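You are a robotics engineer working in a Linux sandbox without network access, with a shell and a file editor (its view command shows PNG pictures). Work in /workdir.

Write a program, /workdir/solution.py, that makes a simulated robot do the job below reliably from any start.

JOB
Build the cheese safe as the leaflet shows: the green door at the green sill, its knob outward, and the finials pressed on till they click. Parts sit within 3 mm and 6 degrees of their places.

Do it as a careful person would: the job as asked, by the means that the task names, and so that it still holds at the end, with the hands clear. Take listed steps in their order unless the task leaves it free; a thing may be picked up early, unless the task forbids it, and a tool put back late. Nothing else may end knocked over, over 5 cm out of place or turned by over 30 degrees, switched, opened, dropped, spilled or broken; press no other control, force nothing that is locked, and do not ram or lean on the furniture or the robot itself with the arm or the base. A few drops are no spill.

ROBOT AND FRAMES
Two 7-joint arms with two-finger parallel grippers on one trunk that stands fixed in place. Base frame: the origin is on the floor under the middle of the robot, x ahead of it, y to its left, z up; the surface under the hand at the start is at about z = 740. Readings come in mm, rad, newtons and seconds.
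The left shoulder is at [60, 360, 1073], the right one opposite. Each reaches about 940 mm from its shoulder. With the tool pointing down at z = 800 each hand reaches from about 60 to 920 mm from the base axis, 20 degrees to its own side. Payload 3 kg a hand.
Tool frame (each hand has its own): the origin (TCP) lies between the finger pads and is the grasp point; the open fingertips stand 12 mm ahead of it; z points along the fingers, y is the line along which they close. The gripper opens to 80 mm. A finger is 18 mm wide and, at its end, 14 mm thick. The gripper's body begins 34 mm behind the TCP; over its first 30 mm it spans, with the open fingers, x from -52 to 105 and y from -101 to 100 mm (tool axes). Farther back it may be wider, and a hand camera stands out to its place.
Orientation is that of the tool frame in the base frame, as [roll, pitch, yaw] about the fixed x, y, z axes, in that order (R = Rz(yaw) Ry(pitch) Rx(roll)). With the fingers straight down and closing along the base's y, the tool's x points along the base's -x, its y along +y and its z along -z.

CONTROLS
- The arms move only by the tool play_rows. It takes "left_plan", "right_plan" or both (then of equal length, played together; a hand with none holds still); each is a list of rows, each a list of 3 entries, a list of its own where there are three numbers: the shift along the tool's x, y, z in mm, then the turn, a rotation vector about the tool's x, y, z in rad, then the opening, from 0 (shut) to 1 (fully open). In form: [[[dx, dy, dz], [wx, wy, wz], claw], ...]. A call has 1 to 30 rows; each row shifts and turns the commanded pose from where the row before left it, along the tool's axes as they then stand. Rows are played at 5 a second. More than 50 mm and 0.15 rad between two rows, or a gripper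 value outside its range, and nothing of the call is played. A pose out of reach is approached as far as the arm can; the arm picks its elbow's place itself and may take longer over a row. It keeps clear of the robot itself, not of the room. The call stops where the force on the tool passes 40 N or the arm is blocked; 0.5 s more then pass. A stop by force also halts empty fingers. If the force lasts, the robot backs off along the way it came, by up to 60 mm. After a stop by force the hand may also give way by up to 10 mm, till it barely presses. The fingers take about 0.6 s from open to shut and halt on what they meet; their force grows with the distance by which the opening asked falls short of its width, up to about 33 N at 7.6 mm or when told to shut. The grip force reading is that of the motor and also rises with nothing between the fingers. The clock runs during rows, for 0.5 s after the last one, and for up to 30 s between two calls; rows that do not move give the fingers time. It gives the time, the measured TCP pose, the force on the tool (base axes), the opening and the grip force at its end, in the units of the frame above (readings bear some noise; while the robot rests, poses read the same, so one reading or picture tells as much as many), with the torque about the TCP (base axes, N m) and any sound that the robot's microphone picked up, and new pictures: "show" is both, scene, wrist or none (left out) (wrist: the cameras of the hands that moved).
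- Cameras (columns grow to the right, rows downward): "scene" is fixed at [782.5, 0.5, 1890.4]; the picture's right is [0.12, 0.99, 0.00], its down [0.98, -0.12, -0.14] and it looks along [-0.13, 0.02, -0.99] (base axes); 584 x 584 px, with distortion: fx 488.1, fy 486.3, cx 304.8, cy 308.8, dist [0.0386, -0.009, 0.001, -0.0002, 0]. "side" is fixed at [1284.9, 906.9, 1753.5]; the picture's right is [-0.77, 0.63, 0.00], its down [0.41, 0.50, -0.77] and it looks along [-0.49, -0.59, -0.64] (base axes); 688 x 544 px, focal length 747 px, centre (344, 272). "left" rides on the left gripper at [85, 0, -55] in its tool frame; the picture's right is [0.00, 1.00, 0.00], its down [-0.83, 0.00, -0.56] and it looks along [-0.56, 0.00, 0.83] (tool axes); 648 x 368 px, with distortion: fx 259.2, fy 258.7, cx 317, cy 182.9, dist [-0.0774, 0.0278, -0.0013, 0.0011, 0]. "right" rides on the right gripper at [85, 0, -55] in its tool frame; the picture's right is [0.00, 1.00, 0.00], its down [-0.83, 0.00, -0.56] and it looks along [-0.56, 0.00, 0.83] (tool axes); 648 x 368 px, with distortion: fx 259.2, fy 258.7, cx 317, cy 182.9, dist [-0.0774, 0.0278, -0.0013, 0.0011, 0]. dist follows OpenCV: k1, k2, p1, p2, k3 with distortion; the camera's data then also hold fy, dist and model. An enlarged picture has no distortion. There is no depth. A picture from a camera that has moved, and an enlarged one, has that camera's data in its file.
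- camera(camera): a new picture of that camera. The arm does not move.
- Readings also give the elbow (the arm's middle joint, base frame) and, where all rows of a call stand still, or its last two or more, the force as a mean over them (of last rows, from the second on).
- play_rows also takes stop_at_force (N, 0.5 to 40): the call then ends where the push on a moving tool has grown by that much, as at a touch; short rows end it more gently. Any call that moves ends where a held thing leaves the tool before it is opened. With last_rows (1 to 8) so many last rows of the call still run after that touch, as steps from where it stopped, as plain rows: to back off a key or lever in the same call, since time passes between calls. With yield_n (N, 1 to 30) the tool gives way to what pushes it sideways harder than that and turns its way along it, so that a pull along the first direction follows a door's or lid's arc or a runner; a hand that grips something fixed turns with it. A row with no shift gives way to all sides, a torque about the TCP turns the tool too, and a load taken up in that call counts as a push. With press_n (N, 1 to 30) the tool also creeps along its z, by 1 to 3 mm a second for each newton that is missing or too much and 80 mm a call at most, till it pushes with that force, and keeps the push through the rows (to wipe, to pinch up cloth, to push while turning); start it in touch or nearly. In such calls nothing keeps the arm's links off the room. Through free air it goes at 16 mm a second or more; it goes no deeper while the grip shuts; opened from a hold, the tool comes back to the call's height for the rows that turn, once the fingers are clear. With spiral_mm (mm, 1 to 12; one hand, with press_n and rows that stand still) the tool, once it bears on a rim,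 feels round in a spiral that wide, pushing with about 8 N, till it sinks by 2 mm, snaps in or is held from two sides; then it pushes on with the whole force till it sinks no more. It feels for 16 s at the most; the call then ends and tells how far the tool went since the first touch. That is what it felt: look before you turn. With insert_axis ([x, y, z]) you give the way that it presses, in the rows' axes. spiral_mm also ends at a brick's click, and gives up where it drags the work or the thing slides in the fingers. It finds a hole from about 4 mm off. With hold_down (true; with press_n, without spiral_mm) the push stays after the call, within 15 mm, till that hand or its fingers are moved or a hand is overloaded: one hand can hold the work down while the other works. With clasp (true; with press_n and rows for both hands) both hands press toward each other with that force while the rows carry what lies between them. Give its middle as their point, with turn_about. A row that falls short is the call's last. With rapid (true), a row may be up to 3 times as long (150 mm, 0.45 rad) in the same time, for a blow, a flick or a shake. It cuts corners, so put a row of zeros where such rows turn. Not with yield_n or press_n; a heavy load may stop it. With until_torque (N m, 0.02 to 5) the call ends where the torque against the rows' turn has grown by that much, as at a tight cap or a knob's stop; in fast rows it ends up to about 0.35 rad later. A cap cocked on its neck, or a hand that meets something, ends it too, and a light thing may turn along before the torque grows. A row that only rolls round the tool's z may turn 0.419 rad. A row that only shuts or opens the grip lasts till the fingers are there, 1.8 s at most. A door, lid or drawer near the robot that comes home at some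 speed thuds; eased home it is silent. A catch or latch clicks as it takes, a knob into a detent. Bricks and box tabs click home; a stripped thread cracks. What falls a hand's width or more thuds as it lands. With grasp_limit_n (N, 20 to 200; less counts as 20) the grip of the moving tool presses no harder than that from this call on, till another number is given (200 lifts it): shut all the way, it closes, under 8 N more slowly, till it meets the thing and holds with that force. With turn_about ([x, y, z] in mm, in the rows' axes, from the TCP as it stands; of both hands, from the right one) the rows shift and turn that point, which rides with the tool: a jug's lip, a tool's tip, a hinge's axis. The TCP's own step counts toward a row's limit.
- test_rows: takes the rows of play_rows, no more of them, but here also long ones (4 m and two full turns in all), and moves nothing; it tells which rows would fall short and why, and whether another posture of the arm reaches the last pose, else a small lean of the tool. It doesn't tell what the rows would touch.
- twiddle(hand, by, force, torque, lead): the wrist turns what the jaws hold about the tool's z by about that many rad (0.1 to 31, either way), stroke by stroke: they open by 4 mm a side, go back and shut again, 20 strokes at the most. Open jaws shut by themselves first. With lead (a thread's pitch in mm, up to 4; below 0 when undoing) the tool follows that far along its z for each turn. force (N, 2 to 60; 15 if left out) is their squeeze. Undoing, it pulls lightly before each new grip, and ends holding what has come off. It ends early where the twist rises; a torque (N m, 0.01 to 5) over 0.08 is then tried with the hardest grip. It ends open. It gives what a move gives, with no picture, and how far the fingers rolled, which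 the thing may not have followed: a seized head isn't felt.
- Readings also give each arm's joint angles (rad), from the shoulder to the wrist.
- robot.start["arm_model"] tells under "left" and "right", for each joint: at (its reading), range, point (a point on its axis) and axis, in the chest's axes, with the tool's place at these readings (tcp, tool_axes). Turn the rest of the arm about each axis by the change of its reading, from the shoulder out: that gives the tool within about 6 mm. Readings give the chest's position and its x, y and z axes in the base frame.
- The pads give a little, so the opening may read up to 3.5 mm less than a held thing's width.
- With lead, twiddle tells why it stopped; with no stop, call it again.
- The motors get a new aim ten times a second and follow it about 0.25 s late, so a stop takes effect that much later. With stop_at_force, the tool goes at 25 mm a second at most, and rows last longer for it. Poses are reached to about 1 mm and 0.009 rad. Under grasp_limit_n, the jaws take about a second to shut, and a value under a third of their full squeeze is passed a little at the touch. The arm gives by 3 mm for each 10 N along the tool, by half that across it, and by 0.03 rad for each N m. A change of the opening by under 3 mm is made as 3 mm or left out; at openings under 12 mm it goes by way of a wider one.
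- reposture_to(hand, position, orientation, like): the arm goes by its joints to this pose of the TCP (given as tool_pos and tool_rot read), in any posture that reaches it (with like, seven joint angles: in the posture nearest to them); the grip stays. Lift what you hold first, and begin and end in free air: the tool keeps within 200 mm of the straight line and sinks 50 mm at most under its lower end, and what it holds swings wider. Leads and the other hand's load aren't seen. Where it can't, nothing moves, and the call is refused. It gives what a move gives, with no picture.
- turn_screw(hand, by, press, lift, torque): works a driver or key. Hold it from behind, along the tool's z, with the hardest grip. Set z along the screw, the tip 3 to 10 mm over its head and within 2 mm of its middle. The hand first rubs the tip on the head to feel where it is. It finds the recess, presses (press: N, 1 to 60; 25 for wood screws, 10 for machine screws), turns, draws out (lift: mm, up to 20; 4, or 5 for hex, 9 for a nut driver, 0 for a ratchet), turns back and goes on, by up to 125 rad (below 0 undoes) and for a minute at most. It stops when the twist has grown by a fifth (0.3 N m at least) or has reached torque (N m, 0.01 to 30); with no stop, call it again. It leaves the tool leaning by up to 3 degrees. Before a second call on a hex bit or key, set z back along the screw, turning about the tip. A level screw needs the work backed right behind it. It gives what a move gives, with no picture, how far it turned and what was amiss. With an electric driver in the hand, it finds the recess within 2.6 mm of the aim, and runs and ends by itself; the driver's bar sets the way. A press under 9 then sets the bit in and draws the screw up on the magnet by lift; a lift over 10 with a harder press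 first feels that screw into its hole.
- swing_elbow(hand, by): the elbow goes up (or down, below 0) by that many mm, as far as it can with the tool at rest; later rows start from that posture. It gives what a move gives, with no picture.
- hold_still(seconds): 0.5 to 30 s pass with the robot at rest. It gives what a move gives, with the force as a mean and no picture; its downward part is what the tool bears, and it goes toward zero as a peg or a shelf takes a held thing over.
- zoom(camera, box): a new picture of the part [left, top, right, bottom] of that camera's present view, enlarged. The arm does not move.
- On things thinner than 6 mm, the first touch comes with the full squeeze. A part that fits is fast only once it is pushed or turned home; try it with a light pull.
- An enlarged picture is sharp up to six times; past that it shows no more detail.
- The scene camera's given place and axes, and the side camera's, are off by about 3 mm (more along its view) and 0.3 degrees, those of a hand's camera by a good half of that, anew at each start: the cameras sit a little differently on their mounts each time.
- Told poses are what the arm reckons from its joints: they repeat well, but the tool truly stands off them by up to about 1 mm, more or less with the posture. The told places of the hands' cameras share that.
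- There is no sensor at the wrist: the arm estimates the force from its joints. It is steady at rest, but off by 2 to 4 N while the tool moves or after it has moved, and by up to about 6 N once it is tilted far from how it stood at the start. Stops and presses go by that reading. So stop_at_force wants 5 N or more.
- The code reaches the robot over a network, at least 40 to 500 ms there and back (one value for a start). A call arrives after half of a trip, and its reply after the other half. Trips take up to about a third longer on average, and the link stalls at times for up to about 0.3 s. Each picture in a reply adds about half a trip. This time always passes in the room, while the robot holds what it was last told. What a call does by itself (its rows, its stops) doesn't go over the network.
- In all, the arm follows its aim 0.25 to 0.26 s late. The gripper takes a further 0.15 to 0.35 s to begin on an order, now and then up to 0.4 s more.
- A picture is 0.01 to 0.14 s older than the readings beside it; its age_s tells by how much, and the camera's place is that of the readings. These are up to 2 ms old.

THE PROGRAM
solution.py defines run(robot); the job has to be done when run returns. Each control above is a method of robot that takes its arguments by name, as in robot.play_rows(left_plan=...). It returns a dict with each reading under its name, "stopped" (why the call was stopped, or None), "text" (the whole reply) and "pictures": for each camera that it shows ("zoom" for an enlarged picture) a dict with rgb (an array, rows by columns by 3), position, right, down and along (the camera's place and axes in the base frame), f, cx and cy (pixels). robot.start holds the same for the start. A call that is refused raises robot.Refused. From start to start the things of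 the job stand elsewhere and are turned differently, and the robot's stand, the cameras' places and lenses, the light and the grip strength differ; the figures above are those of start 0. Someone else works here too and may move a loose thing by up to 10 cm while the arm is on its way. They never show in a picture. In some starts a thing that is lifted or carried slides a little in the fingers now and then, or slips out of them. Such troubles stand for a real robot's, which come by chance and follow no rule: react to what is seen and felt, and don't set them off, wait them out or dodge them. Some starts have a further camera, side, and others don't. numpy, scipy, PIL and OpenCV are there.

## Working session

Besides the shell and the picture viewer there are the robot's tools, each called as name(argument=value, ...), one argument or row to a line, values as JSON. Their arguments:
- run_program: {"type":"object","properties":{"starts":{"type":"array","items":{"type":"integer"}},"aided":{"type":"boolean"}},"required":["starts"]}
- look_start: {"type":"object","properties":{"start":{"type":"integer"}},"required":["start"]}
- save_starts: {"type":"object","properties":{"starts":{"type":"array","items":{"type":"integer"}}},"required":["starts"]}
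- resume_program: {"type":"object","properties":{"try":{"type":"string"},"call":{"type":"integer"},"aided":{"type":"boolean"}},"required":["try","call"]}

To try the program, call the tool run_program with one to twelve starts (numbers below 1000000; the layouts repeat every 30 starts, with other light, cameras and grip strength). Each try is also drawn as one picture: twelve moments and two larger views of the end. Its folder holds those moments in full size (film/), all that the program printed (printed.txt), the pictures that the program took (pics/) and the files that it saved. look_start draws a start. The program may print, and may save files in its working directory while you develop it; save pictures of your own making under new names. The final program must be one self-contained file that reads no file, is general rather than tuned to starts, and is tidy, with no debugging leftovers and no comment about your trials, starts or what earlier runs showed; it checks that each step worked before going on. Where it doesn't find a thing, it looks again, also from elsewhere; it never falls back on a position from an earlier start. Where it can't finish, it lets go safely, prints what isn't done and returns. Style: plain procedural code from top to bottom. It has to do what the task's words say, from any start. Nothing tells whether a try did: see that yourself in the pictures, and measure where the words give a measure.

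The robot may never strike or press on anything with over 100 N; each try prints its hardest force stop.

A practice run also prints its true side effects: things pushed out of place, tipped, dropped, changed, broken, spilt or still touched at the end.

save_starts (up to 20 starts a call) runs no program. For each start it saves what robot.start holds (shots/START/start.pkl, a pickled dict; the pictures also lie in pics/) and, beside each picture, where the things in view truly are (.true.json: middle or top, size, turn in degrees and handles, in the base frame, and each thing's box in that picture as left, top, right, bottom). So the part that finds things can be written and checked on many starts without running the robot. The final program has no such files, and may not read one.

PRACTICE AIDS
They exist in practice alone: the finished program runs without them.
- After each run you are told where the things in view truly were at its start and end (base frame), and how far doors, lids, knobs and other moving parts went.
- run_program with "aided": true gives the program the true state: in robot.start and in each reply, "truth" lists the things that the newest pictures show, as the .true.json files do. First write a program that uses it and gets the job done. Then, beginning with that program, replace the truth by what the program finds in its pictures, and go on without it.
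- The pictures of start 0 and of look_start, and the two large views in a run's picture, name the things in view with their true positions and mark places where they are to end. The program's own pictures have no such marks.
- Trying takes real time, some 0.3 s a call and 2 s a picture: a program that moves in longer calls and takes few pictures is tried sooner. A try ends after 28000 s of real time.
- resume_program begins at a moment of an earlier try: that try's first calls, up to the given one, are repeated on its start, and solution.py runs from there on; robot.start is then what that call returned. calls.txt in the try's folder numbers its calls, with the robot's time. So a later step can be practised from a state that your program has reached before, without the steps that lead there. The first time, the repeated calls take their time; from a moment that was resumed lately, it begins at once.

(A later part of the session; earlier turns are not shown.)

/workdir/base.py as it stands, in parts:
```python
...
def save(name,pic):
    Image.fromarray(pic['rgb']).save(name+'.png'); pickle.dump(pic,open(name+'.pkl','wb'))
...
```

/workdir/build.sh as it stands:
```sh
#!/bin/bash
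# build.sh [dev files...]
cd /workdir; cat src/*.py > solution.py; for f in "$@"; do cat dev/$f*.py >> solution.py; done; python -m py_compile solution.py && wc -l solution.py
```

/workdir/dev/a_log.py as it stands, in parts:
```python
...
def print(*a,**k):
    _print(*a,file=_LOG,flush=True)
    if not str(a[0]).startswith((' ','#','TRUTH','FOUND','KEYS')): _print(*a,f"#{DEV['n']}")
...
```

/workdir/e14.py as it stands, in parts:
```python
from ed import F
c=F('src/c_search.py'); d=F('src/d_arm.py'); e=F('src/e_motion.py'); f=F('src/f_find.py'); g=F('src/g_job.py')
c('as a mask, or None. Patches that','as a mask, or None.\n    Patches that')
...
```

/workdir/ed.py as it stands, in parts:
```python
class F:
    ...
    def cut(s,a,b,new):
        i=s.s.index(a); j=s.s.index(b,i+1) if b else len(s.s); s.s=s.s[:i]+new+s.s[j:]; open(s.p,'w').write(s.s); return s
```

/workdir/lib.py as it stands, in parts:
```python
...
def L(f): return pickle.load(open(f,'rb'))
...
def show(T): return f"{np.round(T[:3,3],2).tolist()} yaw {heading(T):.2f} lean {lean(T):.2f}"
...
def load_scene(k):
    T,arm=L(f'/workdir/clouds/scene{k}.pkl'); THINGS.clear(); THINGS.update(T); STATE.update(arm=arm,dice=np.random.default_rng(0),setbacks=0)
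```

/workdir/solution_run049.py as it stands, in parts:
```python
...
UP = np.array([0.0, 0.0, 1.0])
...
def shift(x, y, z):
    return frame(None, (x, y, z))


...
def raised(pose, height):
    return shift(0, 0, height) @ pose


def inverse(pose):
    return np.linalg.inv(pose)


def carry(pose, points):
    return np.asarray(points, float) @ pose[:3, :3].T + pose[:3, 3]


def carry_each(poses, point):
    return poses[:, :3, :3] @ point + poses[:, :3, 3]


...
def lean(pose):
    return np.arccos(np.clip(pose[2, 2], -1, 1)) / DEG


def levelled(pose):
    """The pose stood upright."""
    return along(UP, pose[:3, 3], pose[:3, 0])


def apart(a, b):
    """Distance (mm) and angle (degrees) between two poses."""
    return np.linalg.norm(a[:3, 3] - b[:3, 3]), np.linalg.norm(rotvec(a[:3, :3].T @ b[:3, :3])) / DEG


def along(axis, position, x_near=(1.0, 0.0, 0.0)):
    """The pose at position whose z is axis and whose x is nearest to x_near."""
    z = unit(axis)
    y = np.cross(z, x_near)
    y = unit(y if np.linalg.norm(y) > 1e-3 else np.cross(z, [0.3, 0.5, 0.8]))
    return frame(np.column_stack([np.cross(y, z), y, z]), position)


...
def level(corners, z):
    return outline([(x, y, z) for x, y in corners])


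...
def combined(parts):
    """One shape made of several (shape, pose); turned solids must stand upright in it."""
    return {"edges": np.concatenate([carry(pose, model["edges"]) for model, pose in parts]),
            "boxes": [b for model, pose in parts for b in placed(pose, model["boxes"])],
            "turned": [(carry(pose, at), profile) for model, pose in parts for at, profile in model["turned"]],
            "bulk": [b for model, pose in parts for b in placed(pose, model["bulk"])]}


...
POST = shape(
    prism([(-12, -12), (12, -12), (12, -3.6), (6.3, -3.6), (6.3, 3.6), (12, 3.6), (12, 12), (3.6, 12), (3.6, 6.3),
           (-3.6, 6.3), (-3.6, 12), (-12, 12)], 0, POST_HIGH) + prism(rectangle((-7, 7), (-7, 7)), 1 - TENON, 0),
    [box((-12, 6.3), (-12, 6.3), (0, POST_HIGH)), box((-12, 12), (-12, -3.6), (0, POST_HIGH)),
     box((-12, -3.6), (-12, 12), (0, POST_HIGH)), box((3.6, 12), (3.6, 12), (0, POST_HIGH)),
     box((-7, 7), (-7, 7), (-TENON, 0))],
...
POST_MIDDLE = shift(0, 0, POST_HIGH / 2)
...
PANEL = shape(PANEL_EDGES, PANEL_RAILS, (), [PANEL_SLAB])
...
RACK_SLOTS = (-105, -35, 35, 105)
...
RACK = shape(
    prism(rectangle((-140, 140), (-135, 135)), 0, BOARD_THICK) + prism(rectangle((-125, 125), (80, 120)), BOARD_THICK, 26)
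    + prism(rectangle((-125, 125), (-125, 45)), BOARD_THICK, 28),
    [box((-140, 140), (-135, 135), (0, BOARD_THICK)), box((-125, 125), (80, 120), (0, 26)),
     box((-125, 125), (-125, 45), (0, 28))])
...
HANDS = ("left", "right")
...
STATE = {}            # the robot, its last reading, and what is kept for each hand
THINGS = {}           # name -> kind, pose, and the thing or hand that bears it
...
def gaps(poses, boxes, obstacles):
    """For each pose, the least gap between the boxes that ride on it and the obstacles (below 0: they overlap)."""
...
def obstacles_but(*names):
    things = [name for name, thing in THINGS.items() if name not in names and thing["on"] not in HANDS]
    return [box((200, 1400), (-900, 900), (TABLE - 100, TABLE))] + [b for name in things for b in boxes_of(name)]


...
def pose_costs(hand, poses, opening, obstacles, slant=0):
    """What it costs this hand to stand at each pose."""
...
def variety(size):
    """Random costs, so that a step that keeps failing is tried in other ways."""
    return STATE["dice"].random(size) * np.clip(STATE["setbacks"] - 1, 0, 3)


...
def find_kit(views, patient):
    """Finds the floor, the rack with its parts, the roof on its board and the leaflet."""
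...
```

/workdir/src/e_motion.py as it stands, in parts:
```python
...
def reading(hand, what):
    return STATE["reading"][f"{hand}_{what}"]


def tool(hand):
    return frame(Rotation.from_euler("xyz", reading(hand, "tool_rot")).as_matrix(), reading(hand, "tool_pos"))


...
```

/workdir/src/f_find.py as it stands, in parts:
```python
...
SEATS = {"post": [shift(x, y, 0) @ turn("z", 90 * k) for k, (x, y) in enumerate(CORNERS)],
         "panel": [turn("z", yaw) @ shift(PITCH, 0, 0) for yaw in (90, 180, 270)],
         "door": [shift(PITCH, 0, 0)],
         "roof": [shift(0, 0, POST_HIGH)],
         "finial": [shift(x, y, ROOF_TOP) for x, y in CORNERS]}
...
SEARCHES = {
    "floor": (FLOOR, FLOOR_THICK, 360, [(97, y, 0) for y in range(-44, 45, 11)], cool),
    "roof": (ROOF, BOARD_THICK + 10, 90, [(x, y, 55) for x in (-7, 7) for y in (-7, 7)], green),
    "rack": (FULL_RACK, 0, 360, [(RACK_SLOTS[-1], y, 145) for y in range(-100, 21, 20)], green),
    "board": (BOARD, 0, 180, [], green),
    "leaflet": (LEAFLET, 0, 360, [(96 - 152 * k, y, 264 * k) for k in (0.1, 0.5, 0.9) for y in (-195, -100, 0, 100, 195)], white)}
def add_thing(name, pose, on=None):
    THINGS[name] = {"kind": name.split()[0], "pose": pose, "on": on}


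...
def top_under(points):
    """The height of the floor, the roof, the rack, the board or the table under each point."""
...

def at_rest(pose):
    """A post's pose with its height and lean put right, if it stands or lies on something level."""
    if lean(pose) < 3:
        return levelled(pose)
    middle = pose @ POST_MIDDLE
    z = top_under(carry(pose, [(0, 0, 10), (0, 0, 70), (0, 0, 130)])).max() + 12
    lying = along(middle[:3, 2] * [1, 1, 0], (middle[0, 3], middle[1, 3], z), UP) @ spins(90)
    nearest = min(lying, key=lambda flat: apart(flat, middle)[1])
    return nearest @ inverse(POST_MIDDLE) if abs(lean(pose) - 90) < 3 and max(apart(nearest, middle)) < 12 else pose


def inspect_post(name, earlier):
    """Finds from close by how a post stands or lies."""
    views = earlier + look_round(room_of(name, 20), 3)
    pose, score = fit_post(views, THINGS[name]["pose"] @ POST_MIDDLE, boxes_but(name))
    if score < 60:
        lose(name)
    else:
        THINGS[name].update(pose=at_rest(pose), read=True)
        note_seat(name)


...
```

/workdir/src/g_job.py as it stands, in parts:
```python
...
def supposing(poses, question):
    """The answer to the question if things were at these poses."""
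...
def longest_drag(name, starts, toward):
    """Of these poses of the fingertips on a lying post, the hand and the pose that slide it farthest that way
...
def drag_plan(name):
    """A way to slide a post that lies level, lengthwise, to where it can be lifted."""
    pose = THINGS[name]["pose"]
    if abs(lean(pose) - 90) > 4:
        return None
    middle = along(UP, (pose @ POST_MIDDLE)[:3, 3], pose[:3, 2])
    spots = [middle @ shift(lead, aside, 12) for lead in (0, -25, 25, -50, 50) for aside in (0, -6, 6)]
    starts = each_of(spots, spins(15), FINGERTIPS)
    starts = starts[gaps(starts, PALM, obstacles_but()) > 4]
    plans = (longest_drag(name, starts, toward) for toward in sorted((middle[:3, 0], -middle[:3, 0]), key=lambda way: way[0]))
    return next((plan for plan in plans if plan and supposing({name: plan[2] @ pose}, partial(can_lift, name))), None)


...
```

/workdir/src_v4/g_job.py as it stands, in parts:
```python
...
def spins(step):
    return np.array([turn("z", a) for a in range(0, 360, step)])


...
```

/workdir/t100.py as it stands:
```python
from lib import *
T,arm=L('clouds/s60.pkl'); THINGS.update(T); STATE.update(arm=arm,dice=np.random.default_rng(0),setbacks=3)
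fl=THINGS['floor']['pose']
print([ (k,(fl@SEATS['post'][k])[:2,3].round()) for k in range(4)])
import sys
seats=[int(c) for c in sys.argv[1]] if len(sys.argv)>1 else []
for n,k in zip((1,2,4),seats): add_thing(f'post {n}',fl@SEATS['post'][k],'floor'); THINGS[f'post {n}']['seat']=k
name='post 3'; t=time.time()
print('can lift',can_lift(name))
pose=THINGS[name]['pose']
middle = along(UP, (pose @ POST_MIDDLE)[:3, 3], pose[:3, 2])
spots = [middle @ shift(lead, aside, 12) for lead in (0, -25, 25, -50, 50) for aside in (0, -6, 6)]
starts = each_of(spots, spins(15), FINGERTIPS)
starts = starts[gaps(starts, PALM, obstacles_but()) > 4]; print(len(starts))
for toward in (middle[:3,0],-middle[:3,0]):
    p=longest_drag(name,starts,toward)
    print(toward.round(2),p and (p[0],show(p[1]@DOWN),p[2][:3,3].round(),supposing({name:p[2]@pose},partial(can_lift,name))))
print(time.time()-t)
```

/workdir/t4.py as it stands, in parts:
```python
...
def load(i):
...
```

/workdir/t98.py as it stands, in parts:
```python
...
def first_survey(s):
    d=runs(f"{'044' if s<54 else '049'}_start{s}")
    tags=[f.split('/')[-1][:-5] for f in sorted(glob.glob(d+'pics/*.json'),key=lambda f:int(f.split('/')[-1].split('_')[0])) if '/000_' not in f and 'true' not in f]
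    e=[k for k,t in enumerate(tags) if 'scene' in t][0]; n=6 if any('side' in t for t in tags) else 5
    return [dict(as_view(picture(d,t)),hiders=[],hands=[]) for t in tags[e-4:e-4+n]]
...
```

```bash
cd /workdir && python - <<'EOF'
from ed import F
f=F('src/f_find.py')
f.cut('def at_rest(pose):','def inspect_post','''def laid_flat(pose):
    """The pose of a lying post once it has settled on a face."""
    middle = pose @ POST_MIDDLE
    z = top_under(carry(pose, [(0, 0, 10), (0, 0, 70), (0, 0, 130)])).max() + 12
    lying = along(middle[:3, 2] * [1, 1, 0], (middle[0, 3], middle[1, 3], z), UP) @ spins(90)
    return min(lying, key=lambda flat: apart(flat, middle)[1]) @ inverse(POST_MIDDLE)


def at_rest(pose):
    """A post's pose with its height and lean put right, if it stands or lies on something level."""
    if lean(pose) < 3:
        return levelled(pose)
    flat = laid_flat(pose)
    return flat if abs(lean(pose) - 90) < 3 and max(apart(flat @ POST_MIDDLE, pose @ POST_MIDDLE)) < 12 else pose


''')
g=F('src/g_job.py')
g('''    return next((plan for plan in plans if plan and supposing({name: plan[2] @ pose}, partial(can_lift, name))), None)
''','''    return next((plan for plan in plans if plan and supposing({name: laid_flat(plan[2] @ pose)}, partial(can_lift, name))), None)
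''')
EOF
sed -i 's/supposing({name:p\[2\]@pose}/supposing({name:laid_flat(p[2]@pose)}/' t100.py
python t100.py; python t100.py 012;  python t100.py 013; python - <<'EOF'
from PIL import Image
a=[Image.open(f'/workdir/runs/049_start60/film/{n}.png').convert('RGB') for n in ('03_186s','11_1919s')]
W=Image.new('RGB',(a[0].width*2,a[0].height)); W.paste(a[0],(0,0)); W.paste(a[1],(a[0].width,0)); W.thumbnail((1300,700)); W.save('/workdir/pics/t60c.png')
EOF
```

```text
[(0, array([542., -41.])), (1, array([701., -25.])), (2, array([685., 134.])), (3, array([526., 118.]))]
can lift False
328
[ 0.03  1.   -0.  ] ('left', '[458.34, 216.04, 782.71] yaw 13.23 lean 36.00', array([  6., 180.,  -0.]), False)
[-0.03 -1.    0.  ] ('right', '[457.56, 191.11, 782.71] yaw -1.77 lean 36.00', array([  -6., -180.,    0.]), True)
10.509328842163086
[(0, array([542., -41.])), (1, array([701., -25.])), (2, array([685., 134.])), (3, array([526., 118.]))]
can lift False
328
[ 0.03  1.   -0.  ] ('left', '[458.34, 216.04, 782.71] yaw 13.23 lean 36.00', array([  6., 180.,  -0.]), False)
[-0.03 -1.    0.  ] ('left', '[458.89, 266.43, 782.66] yaw -16.77 lean 32.00', array([  -6., -180.,    0.]), True)
8.585160970687866
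[(0, array([542., -41.])), (1, array([701., -25.])), (2, array([685., 134.])), (3, array([526., 118.]))]
can lift False
121
[ 0.03  1.   -0.  ] ('left', '[458.84, 266.1, 782.66] yaw -1.77 lean 32.00', array([  6., 180.,  -0.]), False)
[-0.03 -1.    0.  ] ('left', '[460.68, 290.94, 782.71] yaw 28.23 lean 36.00', array([ -2., -70.,   0.]), True)
4.616153955459595
```

View /workdir/pics/t60c.png

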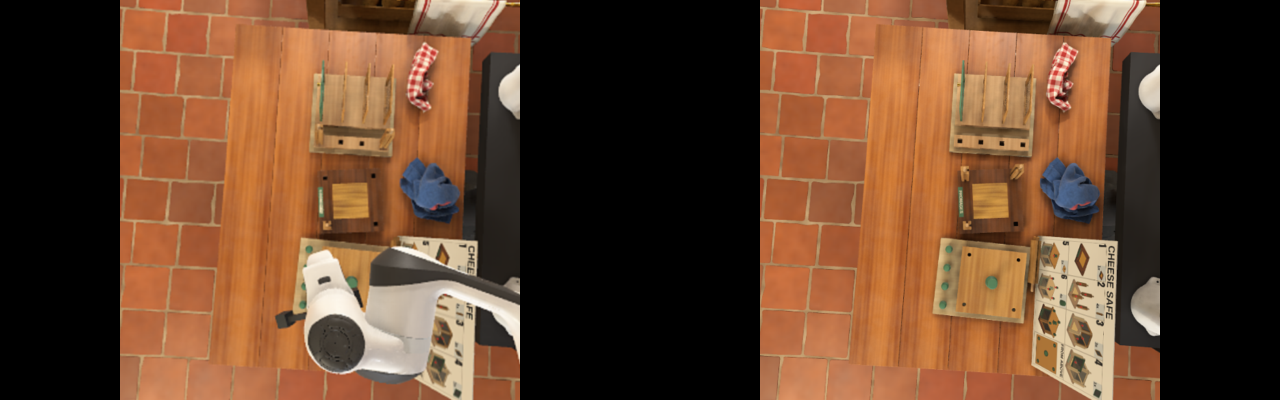

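```bash
cd /workdir && python - <<'EOF'
from ed import F
f=F('src/f_find.py')
f('''# How each large thing is searched for: its shape, its height, its turns, and points on it of a known colour.
FULL_RACK = combined([(RACK, np.eye(4))] + [(model, shift(x, y, z)) for x in RACK_SLOTS
                                            for model, y, z in ((POST, 100, 26), (PANEL, -40, 12))])
''','''FULL_RACK = combined([(RACK, np.eye(4))] + [(model, shift(x, y, z)) for x in RACK_SLOTS
                                            for model, y, z in ((POST, 100, 26), (PANEL, -40, 12))])
# How each large thing is searched for: its shape, its height, its turns, and points on it of a known colour.
''')
f('''    """The pose of a large thing, or None."""
    model, height, turns, marks, colour = SEARCHES[kind]
    found = []
''','''    """The pose of a large thing, or None. Of the rack's colour little is asked: the door's thin rail blurs into the table."""
    model, height, turns, marks, colour = SEARCHES[kind]
    found, least = [], 0.08 if kind == "rack" else 0.35
''')
f('colour) > 0.35):','colour) > least):')
from lib import *
T,arm=L('clouds/s60.pkl'); THINGS.update(T); STATE.update(arm=arm)
fl=THINGS['floor']['pose']
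for n,k in zip((1,2,4),(0,1,2)): add_thing(f'post {n}',fl@SEATS['post'][k],'floor'); THINGS[f'post {n}'].update(seat=k,read=True)
pickle.dump((THINGS,arm),open('clouds/s60b.pkl','wb')); print(list(THINGS))
EOF
cat > dev/r_resume.py <<'EOF'
_begin=begin
def begin(robot):
    class R: pass
    r=R(); r.start=pickle.load(open(f'/workdir/shots/{RESUME[2]}/start.pkl','rb'))
    _begin(r); STATE.update(robot=robot,reading=robot.start); STATE['aim']={h:tool(h) for h in HANDS}
    STATE['opening']={h:min(reading(h,'width'),80) for h in HANDS}
    T,_=pickle.load(open(RESUME[0],'rb')); THINGS.update(T)
    exec(RESUME[1])
EOF
cat > dev/q_case.py <<'EOF'
RESUME=('/workdir/clouds/s60b.pkl',"STATE['setbacks']=1",60)
EOF
cat dev/o_posts.py; ls shots | tr '\n' ' '; grep -n -A22 "^def begin\|^def calibrate" src/e_motion.py | cut -c1-150; sed -n 160,166p runs/049_start60/calls.txt
```

```text
['floor', 'roof', 'rack', 'board', 'leaflet', 'panel 1', 'panel 2', 'panel 3', 'door', 'post 3', 'post 1', 'post 2', 'post 4']
def build():
    for force in (16, 20, 24, 20, 16, 24):
        draw_floor_near(force)
    place_posts()
    park('left');park('right');_truth_dump('end'); PARTS[4:]=[]; STATE['clicks']=4
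0 1 10 11 12 13 14 15 16 17 18 19 2 20 21 22 23 24 25 26 27 28 29 3 4 46 5 6 7 8 9 224:def calibrate(hand):
225-    """Finds from the hand's own fingers how far its camera sits off the told place."""
226-    model = shape([(FINGER_EDGES + [0, reading(hand, "width") / 2, 0]) * [1, side, 1] for side in (-1, 1)])
227-    view = look(hand, carry(tool(hand), np.concatenate([model["edges"][:, 0] + d for d in (-6, 6)])))
228-    seen, support = fit([dict(view, hiders=[])], model, tool(hand), (5, 5, 5, 0, 0, 0))
229-    if support > 0.45:
230-        STATE["correction"][hand] = (tool(hand)[:3, 3] - seen[:3, 3]) @ view["pose"][:3, :3]
231-
232-
233:def begin(robot):
234-    STATE.update(robot=robot, reading=robot.start, correction={}, camera={}, clicks=0, setbacks=0, dice=np.random.default_rng(0))
235-    THINGS.clear()
236-    STATE["arm"] = {hand: arm_model(robot.start, hand) for hand in HANDS}
237-    STATE["aim"] = {hand: tool(hand) for hand in HANDS}
238-    STATE["opening"] = {hand: OPEN for hand in HANDS}
239-    STATE["lost at"] = {}
240-    for camera, picture in robot.start["pictures"].items():
241-        view = as_view(picture)
242-        STATE["camera"][camera] = dict(view, pose=inverse(tool(camera)) @ view["pose"]) if camera in HANDS else view
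160 431.1 s play_rows
161 433.1 s play_rows
162 433.5 s zoom
163 455.8 s play_rows
164 457.8 s play_rows
165 459.5 s play_rows
166 462.5 s reposture_to
```

save_starts(
  starts=[60],
)

```text
shots/60: start.pkl, pics/000_scene.true.json, pics/000_right.true.json, pics/000_left.true.json, pics/000_side.true.json
```

```bash
cd /workdir && cat dev/c_diag.py | head -40; ./build.sh a c q r
```

```text
def _truth_dump(tag):
    t=[]
    for c in STATE['camera']:
        if c not in HANDS: STATE['robot'].camera(camera=c); t+=DEV['truth'] or []
    t={(x['name'],str(x.get('centre'))):x for x in t}.values()
    print('TRUTH',tag,'; '.join(f"{x['name'].split()[-1]} {[int(v) for v in x['centre']]} {x.get('yaw') or 0:.0f}"+(f" t{x['tilt']}" if x.get('tilt') else '') for x in t if 'centre' in x and x['name'].split()[-1] in('floor','post','panel','door','roof','finial')))
_ts=take_stock
def take_stock(n):
    DEV['quiet']=n==0
    try: _ts(n)
    finally:
        DEV['quiet']=False
        DEV['st']=DEV.get('st',-1)+1; n=DEV['st']
        if n: _truth_dump('at stock'); pickle.dump(({k:{a:b for a,b in t.items() if a!='way_back'} for k,t in THINGS.items()},STATE['arm']),open(f'things{n}.pkl','wb'))
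    print('FOUND','; '.join(f"{n} {_show(t['pose'])}" for n,t in THINGS.items() if 'seat' not in t and (n.split()[0] not in('post','panel','door') or t['pose'][2,2]<.99)))
_find=find
def find(kind,views,near=None):
    P=_find(kind,views,near)
    m=SEARCHES[kind]
    print('    find',kind,None if P is None else (round(_fit(views,m[0],P,(1,1,3,0,0,.5))[1],2), float(round(colour_at(views,carry(P,m[3]),m[4]),2)) if m[3] else ''))
    return P
_rg=read_grooves
def read_grooves(name,views):
    DEV['quiet']=True
    try: _rg(name,views)
    finally: DEV['quiet']=False
    P=THINGS[name]['pose']; print('    grooves',name,_show(P))
_fi=finial_in
def finial_in(views,point):
    DEV['quiet']=True; P=_fi(views,point); DEV['quiet']=False
    print('    finial_in',[v['tag'] for v in views],np.round(point).tolist(),None if P is None else (np.round(carry(P,[0,0,16.5]),1).tolist(),np.round(P[:3,2],2).tolist()))
    return P
_bf=best_fit
def best_fit(views,model,starts,spread,axes=None,others=()):
    q=DEV.get('quiet'); DEV['quiet']=True
    P,s=_bf(views,model,starts,spread,axes,others); DEV['quiet']=q
    pose=starts[0]; A=pose if axes is None else axes; D=inverse(A)@P@inverse(pose)@A
    kind=_kind(model)
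    print(f"    fit{len(DEV['fits'])} {kind}{'H' if DEV.get('held') else '' if len(starts)==1 else '*'} {[v.get('tag') for v in views]} s{s:.2f} d{np.round(D[:3,3],1).tolist()} r{np.round(rotvec(D[:3,:3])/DEG,1).tolist()} -> {_show(P)}")
    if DEV.get('held') and (apart(D,np.eye(4))[0]>5 or apart(D,np.eye(4))[1]>4): print(f"SLID {kind} #{DEV['n']} s{s:.2f} d{np.round(D[:3,3],1).tolist()} r{np.round(rotvec(D[:3,:3])/DEG,1).tolist()}")
2461 solution.py
```

resume_program(
  try="049_start60",
  call=165,
)

```text
start 60: the program ran to its end; ended at 1966 s after 649 calls; force stops 0; side effects: none; picture: runs/051_start60/film.png
truly, at the start (base frame, mm): cheese safe floor middle [612.0, 49.0, 752.0], turned 96.0 degrees; grooved post middle [725.0, -145.0, 844.0], turned 90.0 degrees; grooved post middle [655.0, -145.0, 844.0], turned 180.0 degrees; grooved post middle [585.0, -145.0, 844.0], turned 90.0 degrees; grooved post middle [515.0, -145.0, 844.0], turned 0.0 degrees; gauze door middle [731.0, -285.0, 821.0], turned 90.0 degrees; gauze panel middle [655.0, -285.0, 821.0], turned 90.0 degrees; gauze panel middle [585.0, -285.0, 821.0], turned 90.0 degrees; gauze panel middle [515.0, -285.0, 821.0], turned 90.0 degrees; cheese safe roof middle [593.0, 314.0, 789.0], turned 87.0 degrees; wooden finial middle [737.0, 217.0, 768.0], turned 87.0 degrees; wooden finial middle [740.0, 277.0, 768.0], turned 87.0 degrees; wooden finial middle [743.0, 337.0, 768.0], turned 87.0 degrees; wooden finial middle [745.0, 397.0, 768.0], turned 87.0 degrees; leaflet middle [350.0, 365.0, 873.0], turned 90.0 degrees; panel board middle [620.0, -245.0, 754.0], turned 90.0 degrees
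truly, at the end (base frame, mm): cheese safe floor middle [611.0, 49.0, 752.0], turned 96.0 degrees; grooved post middle [699.0, -22.0, 842.0], turned 96.0 degrees; grooved post middle [523.0, 120.0, 842.0], turned -84.0 degrees; grooved post middle [683.0, 138.0, 842.0], turned -174.0 degrees; grooved post middle [540.0, -39.0, 842.0], turned 6.0 degrees; gauze door middle [696.0, 58.0, 833.0], turned 96.0 degrees; gauze panel middle [531.0, 41.0, 833.0], turned 96.0 degrees; gauze panel middle [603.0, 129.0, 833.0], turned 6.0 degrees; gauze panel middle [619.0, -30.0, 833.0], turned 6.0 degrees; cheese safe roof middle [612.0, 49.0, 932.0], turned 96.0 degrees; wooden finial middle [683.0, 138.0, 933.0], turned 94.0 degrees; wooden finial middle [523.0, 120.0, 933.0], turned 94.0 degrees; wooden finial middle [540.0, -39.0, 933.0], turned 98.0 degrees; wooden finial middle [699.0, -22.0, 933.0], turned 94.0 degrees; copper jam pan middle [420.0, -860.0, 905.0], turned 90.0 degrees; leaflet middle [347.0, 366.0, 873.0], turned 89.0 degrees
DRAG #64 left tilt 36 want [-5.0, -180.0, 0.0] made [-3.0, -180.0, -8.0] #64
Taking stock again: the post 3 had to be slid out #64
CARRY post 3 #114 right c5.3 pass_and_set_in grip [0.0, 6.0, 35.0] tilt 0 thick 24 slant 0 #114
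CARRY panel 1 #159 right c1.3 set_in grip [-0.0, -23.0, 112.0] tilt 0 thick 2 slant 0 #159
CARRY panel 2 #190 right c1.1 set_in grip [-0.0, -23.0, 112.0] tilt 0 thick 2 slant 0 #190
CARRY panel 3 #224 right c0.9 set_in grip [-0.0, -23.0, 112.0] tilt 0 thick 2 slant 0 #224
CARRY door #258 right c0.8 set_in grip [-0.0, -23.0, 112.0] tilt 0 thick 2 slant 0 #258
SLID door #275 s0.26 d[-1.8, 0.5, 8.3] r[-0.4, 8.5, 0.4] #275
SLID door #275 s0.51 d[5.1, 0.5, -1.9] r[-0.1, 25.7, -0.4] #275
Taking stock again: the door has swung in the fingers #275
SLID door #291 s0.29 d[5.8, 1.6, 3.1] r[-0.1, -0.4, -1.2] #291
SLID door #291 s0.36 d[-23.9, 1.6, 9.6] r[0.3, 19.2, -0.4] #291
Taking stock again: the door has swung in the fingers #291
CARRY door #381 right c1.5 set_in grip [-0.0, -23.0, 112.0] tilt 1 thick 2 slant 0 #381
Taking stock again: the fingers did not close on the door #391
CARRY door #423 right c1.8 set_in grip [-0.0, -23.0, 112.0] tilt 8 thick 2 slant 0 #423
CARRY roof #460 left c0.3 set_in grip [0.0, 0.0, 32.0] tilt 0 thick 26 slant 0 #460
CARRY finial 1 #497 left c2.1 set_in grip [0.0, 0.0, 17.0] tilt 20 thick 24 slant 0 #497
CARRY finial 2 #526 left c1.1 set_in grip [0.0, 0.0, 17.0] tilt 0 thick 24 slant 0 #526
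CARRY finial 3 #553 left c1.0 set_in grip [0.0, 0.0, 17.0] tilt 0 thick 24 slant 0 #553
Taking stock again: the finial 3 is not where it was #559
CARRY finial 4 #591 left c1.0 set_in grip [0.0, 0.0, 17.0] tilt 0 thick 24 slant 0 #591
CARRY finial 3 #619 left c1.0 set_in grip [0.0, 0.0, 17.0] tilt 0 thick 24 slant 0 #619
The cheese safe is built. #649
calls 649 sim 1966.2 real 2138 #649
```

```bash
cd /workdir; awk '/CARRY door #258/,/CARRY roof/' runs/051_start60/log.txt | grep -v "^    find\|^FOUND\|^TRUTH" | cut -c1-190 | head -70; grep -n -A22 "^def longest_drag" src/g_job.py
```

```text
CARRY door #258 right c0.8 set_in grip [-0.0, -23.0, 112.0] tilt 0 thick 2 slant 0
#262 t1102 plan door: right c0.8 to set_in [693.0, 35.0] h112 tilt 0/0 yaw 90/96 q[0.0, 0.3, 0.0, 1.6, -0.0, 1.2, -1.5] w2
    fit59 door* [84] s0.31 d[-0.7, 2.1, 0.0] r[-0.0, -0.0, 0.1] -> [724.8, -281.9, 752.0] y0.2 l0.0
    fit60 comb [85] s0.37 d[-0.0, -0.6, 0.2] r[-0.0, 0.0, 0.0] -> [610.9, 48.9, 764.2] y6.3 l0.0
    fit61 comb [86] s0.47 d[1.3, -0.2, -1.0] r[0.0, -0.0, -0.0] -> [612.2, 48.8, 763.2] y6.3 l0.0
    fit62 doorH [85, 86] s0.26 d[-1.8, 0.5, 8.3] r[-0.4, 8.5, 0.4] -> [651.3, 39.0, 946.9] y5.8 l8.4
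SLID door #275 s0.26 d[-1.8, 0.5, 8.3] r[-0.4, 8.5, 0.4]
    fit63 doorH [85, 86] s0.51 d[5.1, 0.5, -1.9] r[-0.1, 25.7, -0.4] -> [656.4, -1.6, 960.1] y6.7 l25.6
SLID door #275 s0.51 d[5.1, 0.5, -1.9] r[-0.1, 25.7, -0.4]
    fit64 door [85] s0.85 d[0.0, -0.0, -0.0] r[0.0, 0.0, 0.0] -> [656.4, -1.6, 960.1] y6.6 l25.6
Taking stock again: the door has swung in the fingers
    fit65 rack [87] s0.41 d[-0.5, -0.9, -0.2] r[0.0, -0.0, 0.1] -> [620.0, -245.0, 739.8] y0.1 l0.0
    fit66 rack [88] s0.67 d[0.4, 0.9, 0.1] r[-0.0, 0.0, -0.0] -> [620.3, -244.1, 739.9] y0.1 l0.0
    fit67 doorH [87, 88] s0.44 d[-1.0, -0.5, 0.9] r[0.0, -1.2, 0.1] -> [725.8, -336.5, 992.6] y0.3 l24.4
    fit68 door [87] s0.73 d[0.0, -0.1, -0.0] r[0.0, -0.0, 0.1] -> [725.8, -336.5, 992.6] y0.3 l24.4
    #284 r [705.4, -246.4, 908.5] F[2.5, -0.8, 0.6] w2.0 {'stop_at_force': 6} | stopped in row 22 (right hand): TOUCH
    fit69 rack [89] s0.54 d[-0.2, -0.2, -0.8] r[0.0, -0.0, 0.0] -> [619.8, -245.2, 739.2] y0.2 l0.0
    fit70 rack [90] s0.68 d[0.4, 0.9, 0.2] r[-0.0, 0.0, -0.0] -> [620.2, -244.3, 739.4] y0.2 l0.0
    fit71 doorH [89, 90] s0.29 d[5.8, 1.6, 3.1] r[-0.1, -0.4, -1.2] -> [682.0, -288.1, 941.8] y1.6 l0.5
SLID door #291 s0.29 d[5.8, 1.6, 3.1] r[-0.1, -0.4, -1.2]
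    fit72 doorH [89, 90] s0.36 d[-23.9, 1.6, 9.6] r[0.3, 19.2, -0.4] -> [683.0, -297.2, 935.2] y0.7 l19.2
SLID door #291 s0.36 d[-23.9, 1.6, 9.6] r[0.3, 19.2, -0.4]
    fit73 door [89] s0.34 d[-0.0, -0.3, -0.0] r[0.2, -0.0, 0.5] -> [683.8, -297.2, 935.2] y0.3 l19.2
Taking stock again: the door has swung in the fingers
    fit74 rack [91] s0.43 d[0.2, -0.0, -0.8] r[0.0, -0.0, 0.0] -> [620.0, -245.3, 739.2] y0.2 l0.0
    fit75 rack [92] s0.65 d[0.6, 1.2, 1.0] r[-0.0, 0.0, -0.0] -> [620.6, -244.1, 740.2] y0.2 l0.0
    fit76 doorH [91, 92] s0.39 d[0.1, 0.1, 0.8] r[-0.2, 0.8, -0.3] -> [724.8, -303.9, 986.2] y0.6 l20.9
    fit77 door [91] s0.32 d[0.0, 0.2, 0.0] r[-0.1, 0.0, -0.3] -> [724.4, -303.9, 986.2] y0.9 l20.9
    #300 r [707.1, -281.8, 915.1] F[1.5, -0.7, 0.2] w2.0 {'stop_at_force': 6} | stopped in row 21 (right hand): TOUCH
    fit78 rack [93] s0.45 d[-0.1, 0.7, -0.7] r[0.0, -0.0, 0.0] -> [619.9, -244.6, 739.3] y0.2 l0.0
    fit79 rack [94] s0.66 d[0.3, 0.4, 0.3] r[-0.0, 0.0, -0.0] -> [620.2, -244.2, 739.6] y0.2 l0.0
    fit80 doorH [93, 94] s0.40 d[-2.6, -1.7, -0.2] r[0.1, -0.1, 0.3] -> [686.3, -280.9, 944.2] y-0.1 l0.3
    fit81 door [93] s0.60 d[0.0, -0.0, -0.0] r[-0.0, 0.0, -0.1] -> [686.2, -280.9, 944.2] y-0.0 l0.3
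    fit82 rack [95] s0.44 d[2.7, -2.8, 1.6] r[-0.0, -0.0, -0.1] -> [622.6, -247.4, 741.6] y0.1 l0.0
    fit83 rack [96] s0.63 d[-1.7, 3.3, -2.6] r[-0.0, 0.0, 0.0] -> [620.9, -244.2, 739.0] y0.1 l0.0
    fit84 doorH [95, 96] s0.41 d[-0.3, 0.3, -4.3] r[-0.1, -0.2, -0.1] -> [724.0, -281.8, 765.1] y0.1 l0.4
    fit85 door [95] s0.46 d[-0.0, -0.2, -0.0] r[-0.0, 0.0, 0.4] -> [724.5, -281.8, 765.1] y-0.3 l0.4
    fit86 rack [97] s0.45 d[-2.8, 2.4, -0.6] r[0.0, -0.0, -0.1] -> [619.8, -245.1, 739.4] y0.0 l0.0
    fit87 rack [98] s0.67 d[0.6, 1.0, -0.2] r[-0.0, 0.0, 0.0] -> [620.4, -244.1, 739.2] y0.0 l0.0
    fit88 doorH [97, 98] s0.45 d[0.3, -0.2, 4.8] r[-0.0, 0.4, -0.3] -> [687.5, -286.6, 942.0] y0.3 l0.5
    fit89 door [97] s0.64 d[-0.0, -0.0, -0.0] r[0.0, -0.0, 0.0] -> [687.5, -286.6, 942.0] y0.3 l0.5
    #326 r [725.9, -332.2, 880.1] F[0.1, 0.0, -0.3] w2.0 {'stop_at_force': 8} | stopped in row 7 (right hand): TOUCH
    fit90 rack [99] s0.44 d[-0.1, 0.6, -0.6] r[0.0, -0.0, 0.1] -> [619.7, -244.4, 739.4] y0.1 l0.0
    fit91 rack [100] s0.66 d[0.7, 0.0, 0.2] r[-0.0, 0.0, 0.0] -> [620.4, -244.4, 739.5] y0.1 l0.0
    fit92 doorH [99, 100] s0.43 d[-0.0, 0.3, 0.2] r[0.1, -0.0, 0.1] -> [684.3, -283.6, 944.6] y-0.2 l0.3
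    fit93 door [99] s0.66 d[0.0, -0.0, 0.0] r[0.0, -0.0, 0.2] -> [684.4, -283.6, 944.6] y-0.4 l0.3
    #335 r [723.9, -330.7, 879.9] F[0.8, -1.4, 0.3] w2.0 {'stop_at_force': 8} | stopped in row 7 (right hand): TOUCH
    fit94 rack [101] s0.46 d[0.3, -0.2, -0.8] r[0.0, -0.0, -0.1] -> [620.0, -244.6, 739.2] y0.1 l0.0
    fit95 rack [102] s0.65 d[0.6, 0.3, 0.1] r[-0.0, 0.0, 0.0] -> [620.6, -244.4, 739.3] y0.1 l0.0
    fit96 doorH [101, 102] s0.45 d[0.6, -0.0, 0.3] r[0.1, -0.1, -0.1] -> [684.7, -282.5, 944.2] y0.2 l0.2
    fit97 door [101] s0.69 d[0.0, -0.1, 0.0] r[0.0, -0.0, 0.2] -> [684.9, -282.5, 944.2] y0.0 l0.2
    fit98 rack [103] s0.41 d[-0.5, -2.1, -0.4] r[0.0, -0.0, 0.0] -> [619.5, -246.8, 739.6] y0.1 l0.0
    fit99 rack [104] s0.61 d[1.2, 2.1, -0.8] r[-0.0, 0.0, 0.0] -> [620.7, -244.6, 738.8] y0.1 l0.0
    fit100 doorH [103, 104] s0.49 d[1.4, -0.1, -0.7] r[-0.2, 0.4, -0.5] -> [723.5, -284.5, 760.7] y0.5 l0.8
    fit101 door [103] s0.75 d[-0.0, -0.2, -0.0] r[0.1, 0.0, 0.5] -> [724.3, -284.5, 760.7] y-0.0 l0.8
    #349 r [724.4, -331.2, 864.9] F[1.8, -3.9, 0.3] w2.0 {'stop_at_force': 8} | stopped in row 5 (right hand): TOUCH
    fit102 comb* [105, 106, 107, 108, 109, 110] s0.35 d[0.4, 0.6, -0.5] r[-0.0, -0.0, 0.1] -> [611.2, 49.5, 763.7] y6.3 l0.0
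    fit103 rack* [105, 106, 107, 108, 109, 110] s0.41 d[1.6, 3.6, -0.4] r[-0.0, 0.0, 0.2] -> [621.1, -243.2, 739.3] y0.3 l0.0
    fit104 comb* [105, 106, 107, 108, 109, 110] s0.32 d[0.0, -0.9, -0.2] r[-0.0, 0.0, -0.1] -> [623.4, 313.6, 739.8] y-2.4 l0.0
    fit105 door* [111, 112] s0.36 d[-0.7, 1.3, 4.7] r[0.2, -0.5, -0.3] -> [725.6, -281.4, 756.7] y-0.0 l0.5
    finial_in [115, 116] [737.0, 218.0, 767.0] ([737.5, 217.7, 765.5], [-0.0, -0.0, 1.0])
    finial_in [117, 118] [740.0, 277.0, 767.0] ([740.3, 277.8, 766.7], [-0.0, -0.0, 1.0])
CARRY door #381 right c1.5 set_in grip [-0.0, -23.0, 112.0] tilt 1 thick 2 slant 0
#385 t1400 plan door: right c1.5 to set_in [693.0, 35.0] h112 tilt 1/0 yaw 90/96 q[0.1, 0.3, 0.0, 1.6, -0.0, 1.2, -1.5] w2
    fit106 door* [119] s0.40 d[-0.2, -3.4, -0.0] r[0.0, 0.0, -0.1] -> [725.4, -284.8, 756.6] y-0.1 l0.5
Taking stock again: the fingers did not close on the door
    fit107 comb* [120, 121, 122, 123, 124, 125] s0.34 d[-0.2, 0.1, -0.7] r[-0.0, -0.0, -0.0] -> [611.0, 49.6, 763.3] y6.3 l0.0
    fit108 comb* [120, 121, 122, 123, 124, 125] s0.35 d[0.1, 0.3, -1.1] r[-0.0, 0.0, 0.0] -> [621.2, -242.9, 738.9] y0.3 l0.0
    fit109 comb* [120, 121, 122, 123, 124, 125] s0.32 d[0.1, 0.8, -1.1] r[0.0, -0.0, 0.0] -> [623.6, 314.4, 738.9] y-2.3 l0.0
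    fit110 door* [126, 127] s0.39 d[-1.3, -0.3, 2.1] r[-0.2, -0.1, -0.6] -> [725.1, -282.8, 754.1] y-0.3 l0.2
554:def longest_drag(name, starts, toward):
555-    """Of these poses of the fingertips on a lying post, the hand and the pose that slide it farthest that way
556-    without tipping it, and the shift."""
557-    pose, obstacles, plan = THINGS[name]["pose"], obstacles_but(name), None
558-    middle, costs = (pose @ POST_MIDDLE)[:3, 3], variety((len(HANDS), len(starts)))
559-    leads = np.maximum((carry_each(starts, [0, 0, 12]) - middle) @ toward, 0)
560-    least = [min(gaps(raised(pose, 4)[None], POST["bulk"], [b])[0] - 4, -1) for b in obstacles]
561-    for length in range(0, 181, 10):
562-        change = shift(*toward * length)
563-        costs[:, top_under(middle + np.outer(leads + length + 15, toward)) != top_under(middle)] = np.inf
564-        for hand, cost in zip(HANDS, costs):
565-            cost[cost < np.inf] += pose_costs(hand, change @ starts[cost < np.inf], 0, obstacles) / 10
566-        room = [gaps(raised(change @ pose, 4)[None], POST["bulk"], [b])[0] for b in obstacles]
567-        if not np.isfinite(costs).any() or np.less(room, least).any():
568-            break
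569-        which, best = np.unravel_index(costs.argmin(), costs.shape)
570-        plan = HANDS[which], starts[best], change
571-    return plan
572-
573-
574-def drag_plan(name):
575-    """A way to slide a post that lies level, lengthwise, to where it can be lifted."""
576-    pose = THINGS[name]["pose"]
```

View /workdir/runs/051_start60/film.png

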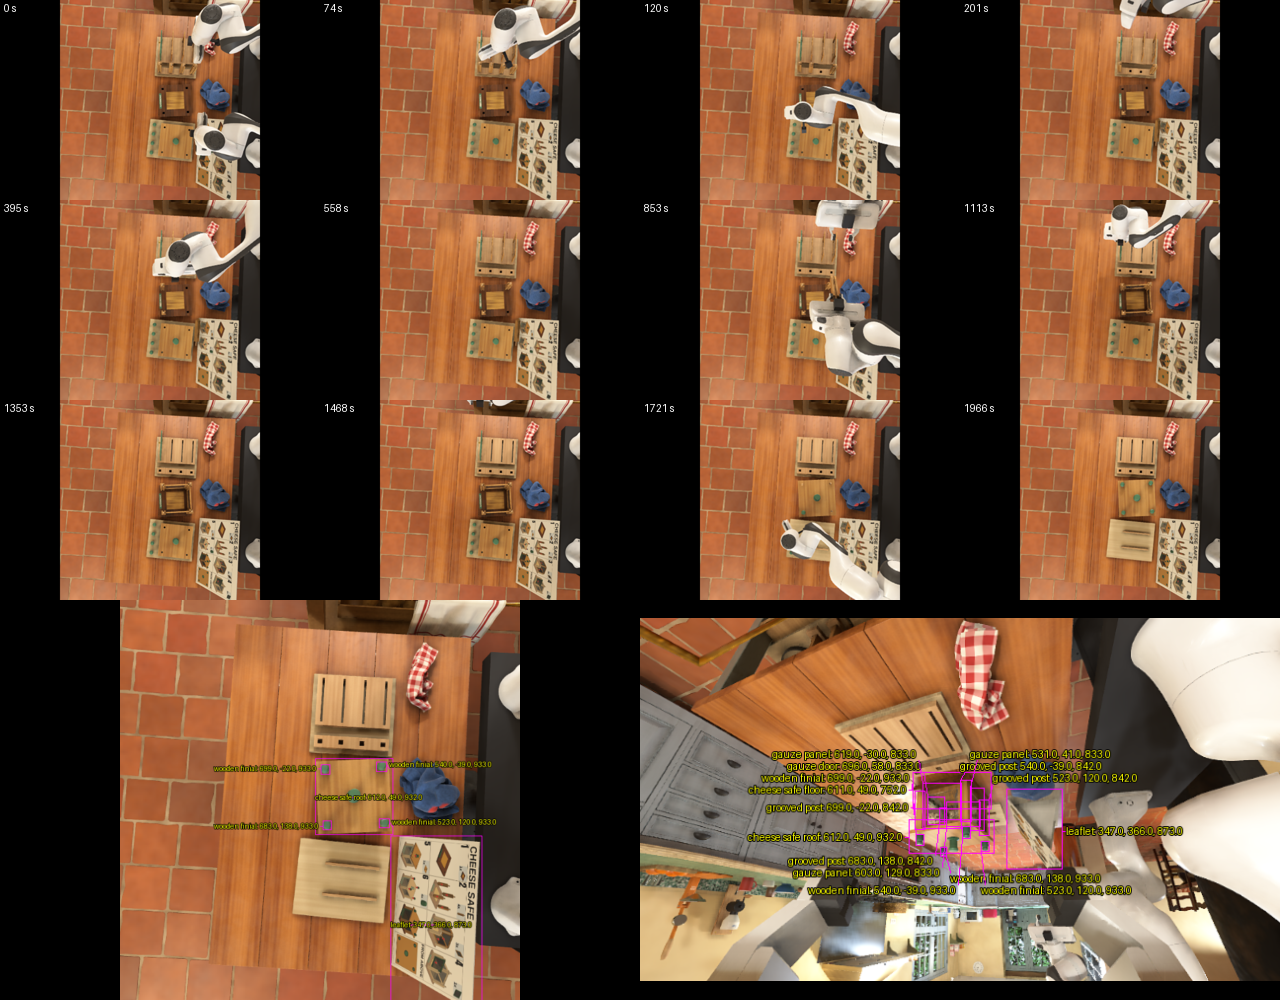

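```bash
cd /workdir && python - <<'EOF'
from ed import F
g=F('src/g_job.py')
g.cut('def longest_drag','def drag_plan','''def longest_drag(name, starts, toward):
    """Of these poses of the fingertips on a lying post, the hand and the pose that slide it farthest that way
    without tipping it, and the shift. It may rub along what it already lies against."""
    pose, obstacles, plan = THINGS[name]["pose"], obstacles_but(name), None
    middle, costs = (pose @ POST_MIDDLE)[:3, 3], variety((len(HANDS), len(starts)))
    leads = np.maximum((carry_each(starts, [0, 0, 12]) - middle) @ toward, 0)
    lengths = range(0, 181, 10)
    changes = np.array([shift(*toward * length) for length in lengths])
    room = np.array([gaps(changes @ raised(pose, 4), POST["bulk"], [obstacle]) for obstacle in obstacles])
    for length, change, blocked in zip(lengths, changes, (room < np.minimum(room[:, :1] - 4, -1)).any(0)):
        costs[:, top_under(middle + np.outer(leads + length + 15, toward)) != top_under(middle)] = np.inf
        for hand, cost in zip(HANDS, costs):
            cost[cost < np.inf] += pose_costs(hand, change @ starts[cost < np.inf], 0, obstacles) / 10
        if blocked or not np.isfinite(costs).any():
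            break
        which, best = np.unravel_index(costs.argmin(), costs.shape)
        plan = HANDS[which], starts[best], change
    return plan


''')
EOF
python t100.py 012; python t100.py 013
cat > t101.py <<'EOF'
from t98 import *
for s in map(int,sys.argv[1:]):
    load_scene(0); THINGS.clear()
    try: find_kit(first_survey(s),True); print(s,show(THINGS['rack']['pose']))
    except Trouble as e: print(s,'FAIL',e)
EOF
./par.sh t101.py 42 65; ./build.sh; python unused.py 2>/dev/null | head; awk '{ if (length($0)>132) print FILENAME": "FNR }' solution.py; diff solution_run049.py solution.py | grep -c '^[<>]'; grep -n "open(\|pickle\|DEV\|truth" solution.py; cp solution.py solution_v15.py; rm -rf src_v15; cp -r src src_v15
```

```text
[(0, array([542., -41.])), (1, array([701., -25.])), (2, array([685., 134.])), (3, array([526., 118.]))]
can lift False
328
[ 0.03  1.   -0.  ] ('left', '[458.34, 216.04, 782.71] yaw 13.23 lean 36.00', array([  6., 180.,  -0.]), False)
[-0.03 -1.    0.  ] ('left', '[458.89, 266.43, 782.66] yaw -16.77 lean 32.00', array([  -6., -180.,    0.]), True)
7.424462795257568
[(0, array([542., -41.])), (1, array([701., -25.])), (2, array([685., 134.])), (3, array([526., 118.]))]
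can lift False
121
[ 0.03  1.   -0.  ] ('left', '[458.84, 266.1, 782.66] yaw -1.77 lean 32.00', array([  6., 180.,  -0.]), False)
[-0.03 -1.    0.  ] ('left', '[460.68, 290.94, 782.71] yaw 28.23 lean 36.00', array([ -2., -70.,   0.]), True)
3.7828176021575928
42 [571.38, -395.67, 740.0] yaw 0.43 lean 0.00
43 [570.72, -395.65, 740.0] yaw 0.08 lean 0.00
44 [570.7, -244.59, 740.0] yaw -0.45 lean 0.00
45 [570.54, -293.27, 740.0] yaw 0.04 lean 0.00
46 [671.63, -346.32, 740.0] yaw -0.35 lean 0.00
47 [621.63, -294.55, 740.0] yaw -0.12 lean 0.00
48 [619.42, -196.05, 740.0] yaw -0.02 lean 0.00
49 [621.1, -245.19, 740.0] yaw 0.44 lean 0.00
50 [620.44, -244.93, 740.0] yaw 0.08 lean 0.00
51 [668.55, -394.16, 740.0] yaw -0.14 lean 0.00
52 [619.36, -245.41, 740.0] yaw -0.04 lean 0.00
53 [669.91, -194.34, 740.0] yaw -0.06 lean 0.00
54 [619.77, -293.15, 740.0] yaw 0.55 lean 0.00
55 [670.33, -292.01, 740.0] yaw 0.22 lean 0.00
56 [620.8, -195.78, 740.0] yaw -0.17 lean 0.00
57 [670.25, -345.37, 740.0] yaw 0.30 lean 0.00
58 [670.31, -245.1, 740.0] yaw 0.07 lean 0.00
59 [680.39, 295.14, 740.0] yaw 180.00 lean 0.00
60 [620.89, -242.89, 740.0] yaw -1.34 lean 0.00
61 [670.59, -395.32, 740.0] yaw 0.04 lean 0.00
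62 [669.34, -243.97, 740.0] yaw 0.02 lean 0.00
63 [673.88, -243.64, 740.0] yaw -0.08 lean 0.00
64 [573.38, -345.0, 740.0] yaw -0.12 lean 0.00
65 [570.25, -248.76, 740.0] yaw 0.09 lean 0.00
2324 solution.py
unused top ['run']
twice []
each_of UNDEFINED {'choices'}
surface_seen unused {'cost'}
obstacles_but UNDEFINED {'names'}
play UNDEFINED {'options'}
move UNDEFINED {'poses', 'step'}
named UNDEFINED {'kinds'}
loose UNDEFINED {'kinds'}
missing UNDEFINED {'kinds'}
35
```

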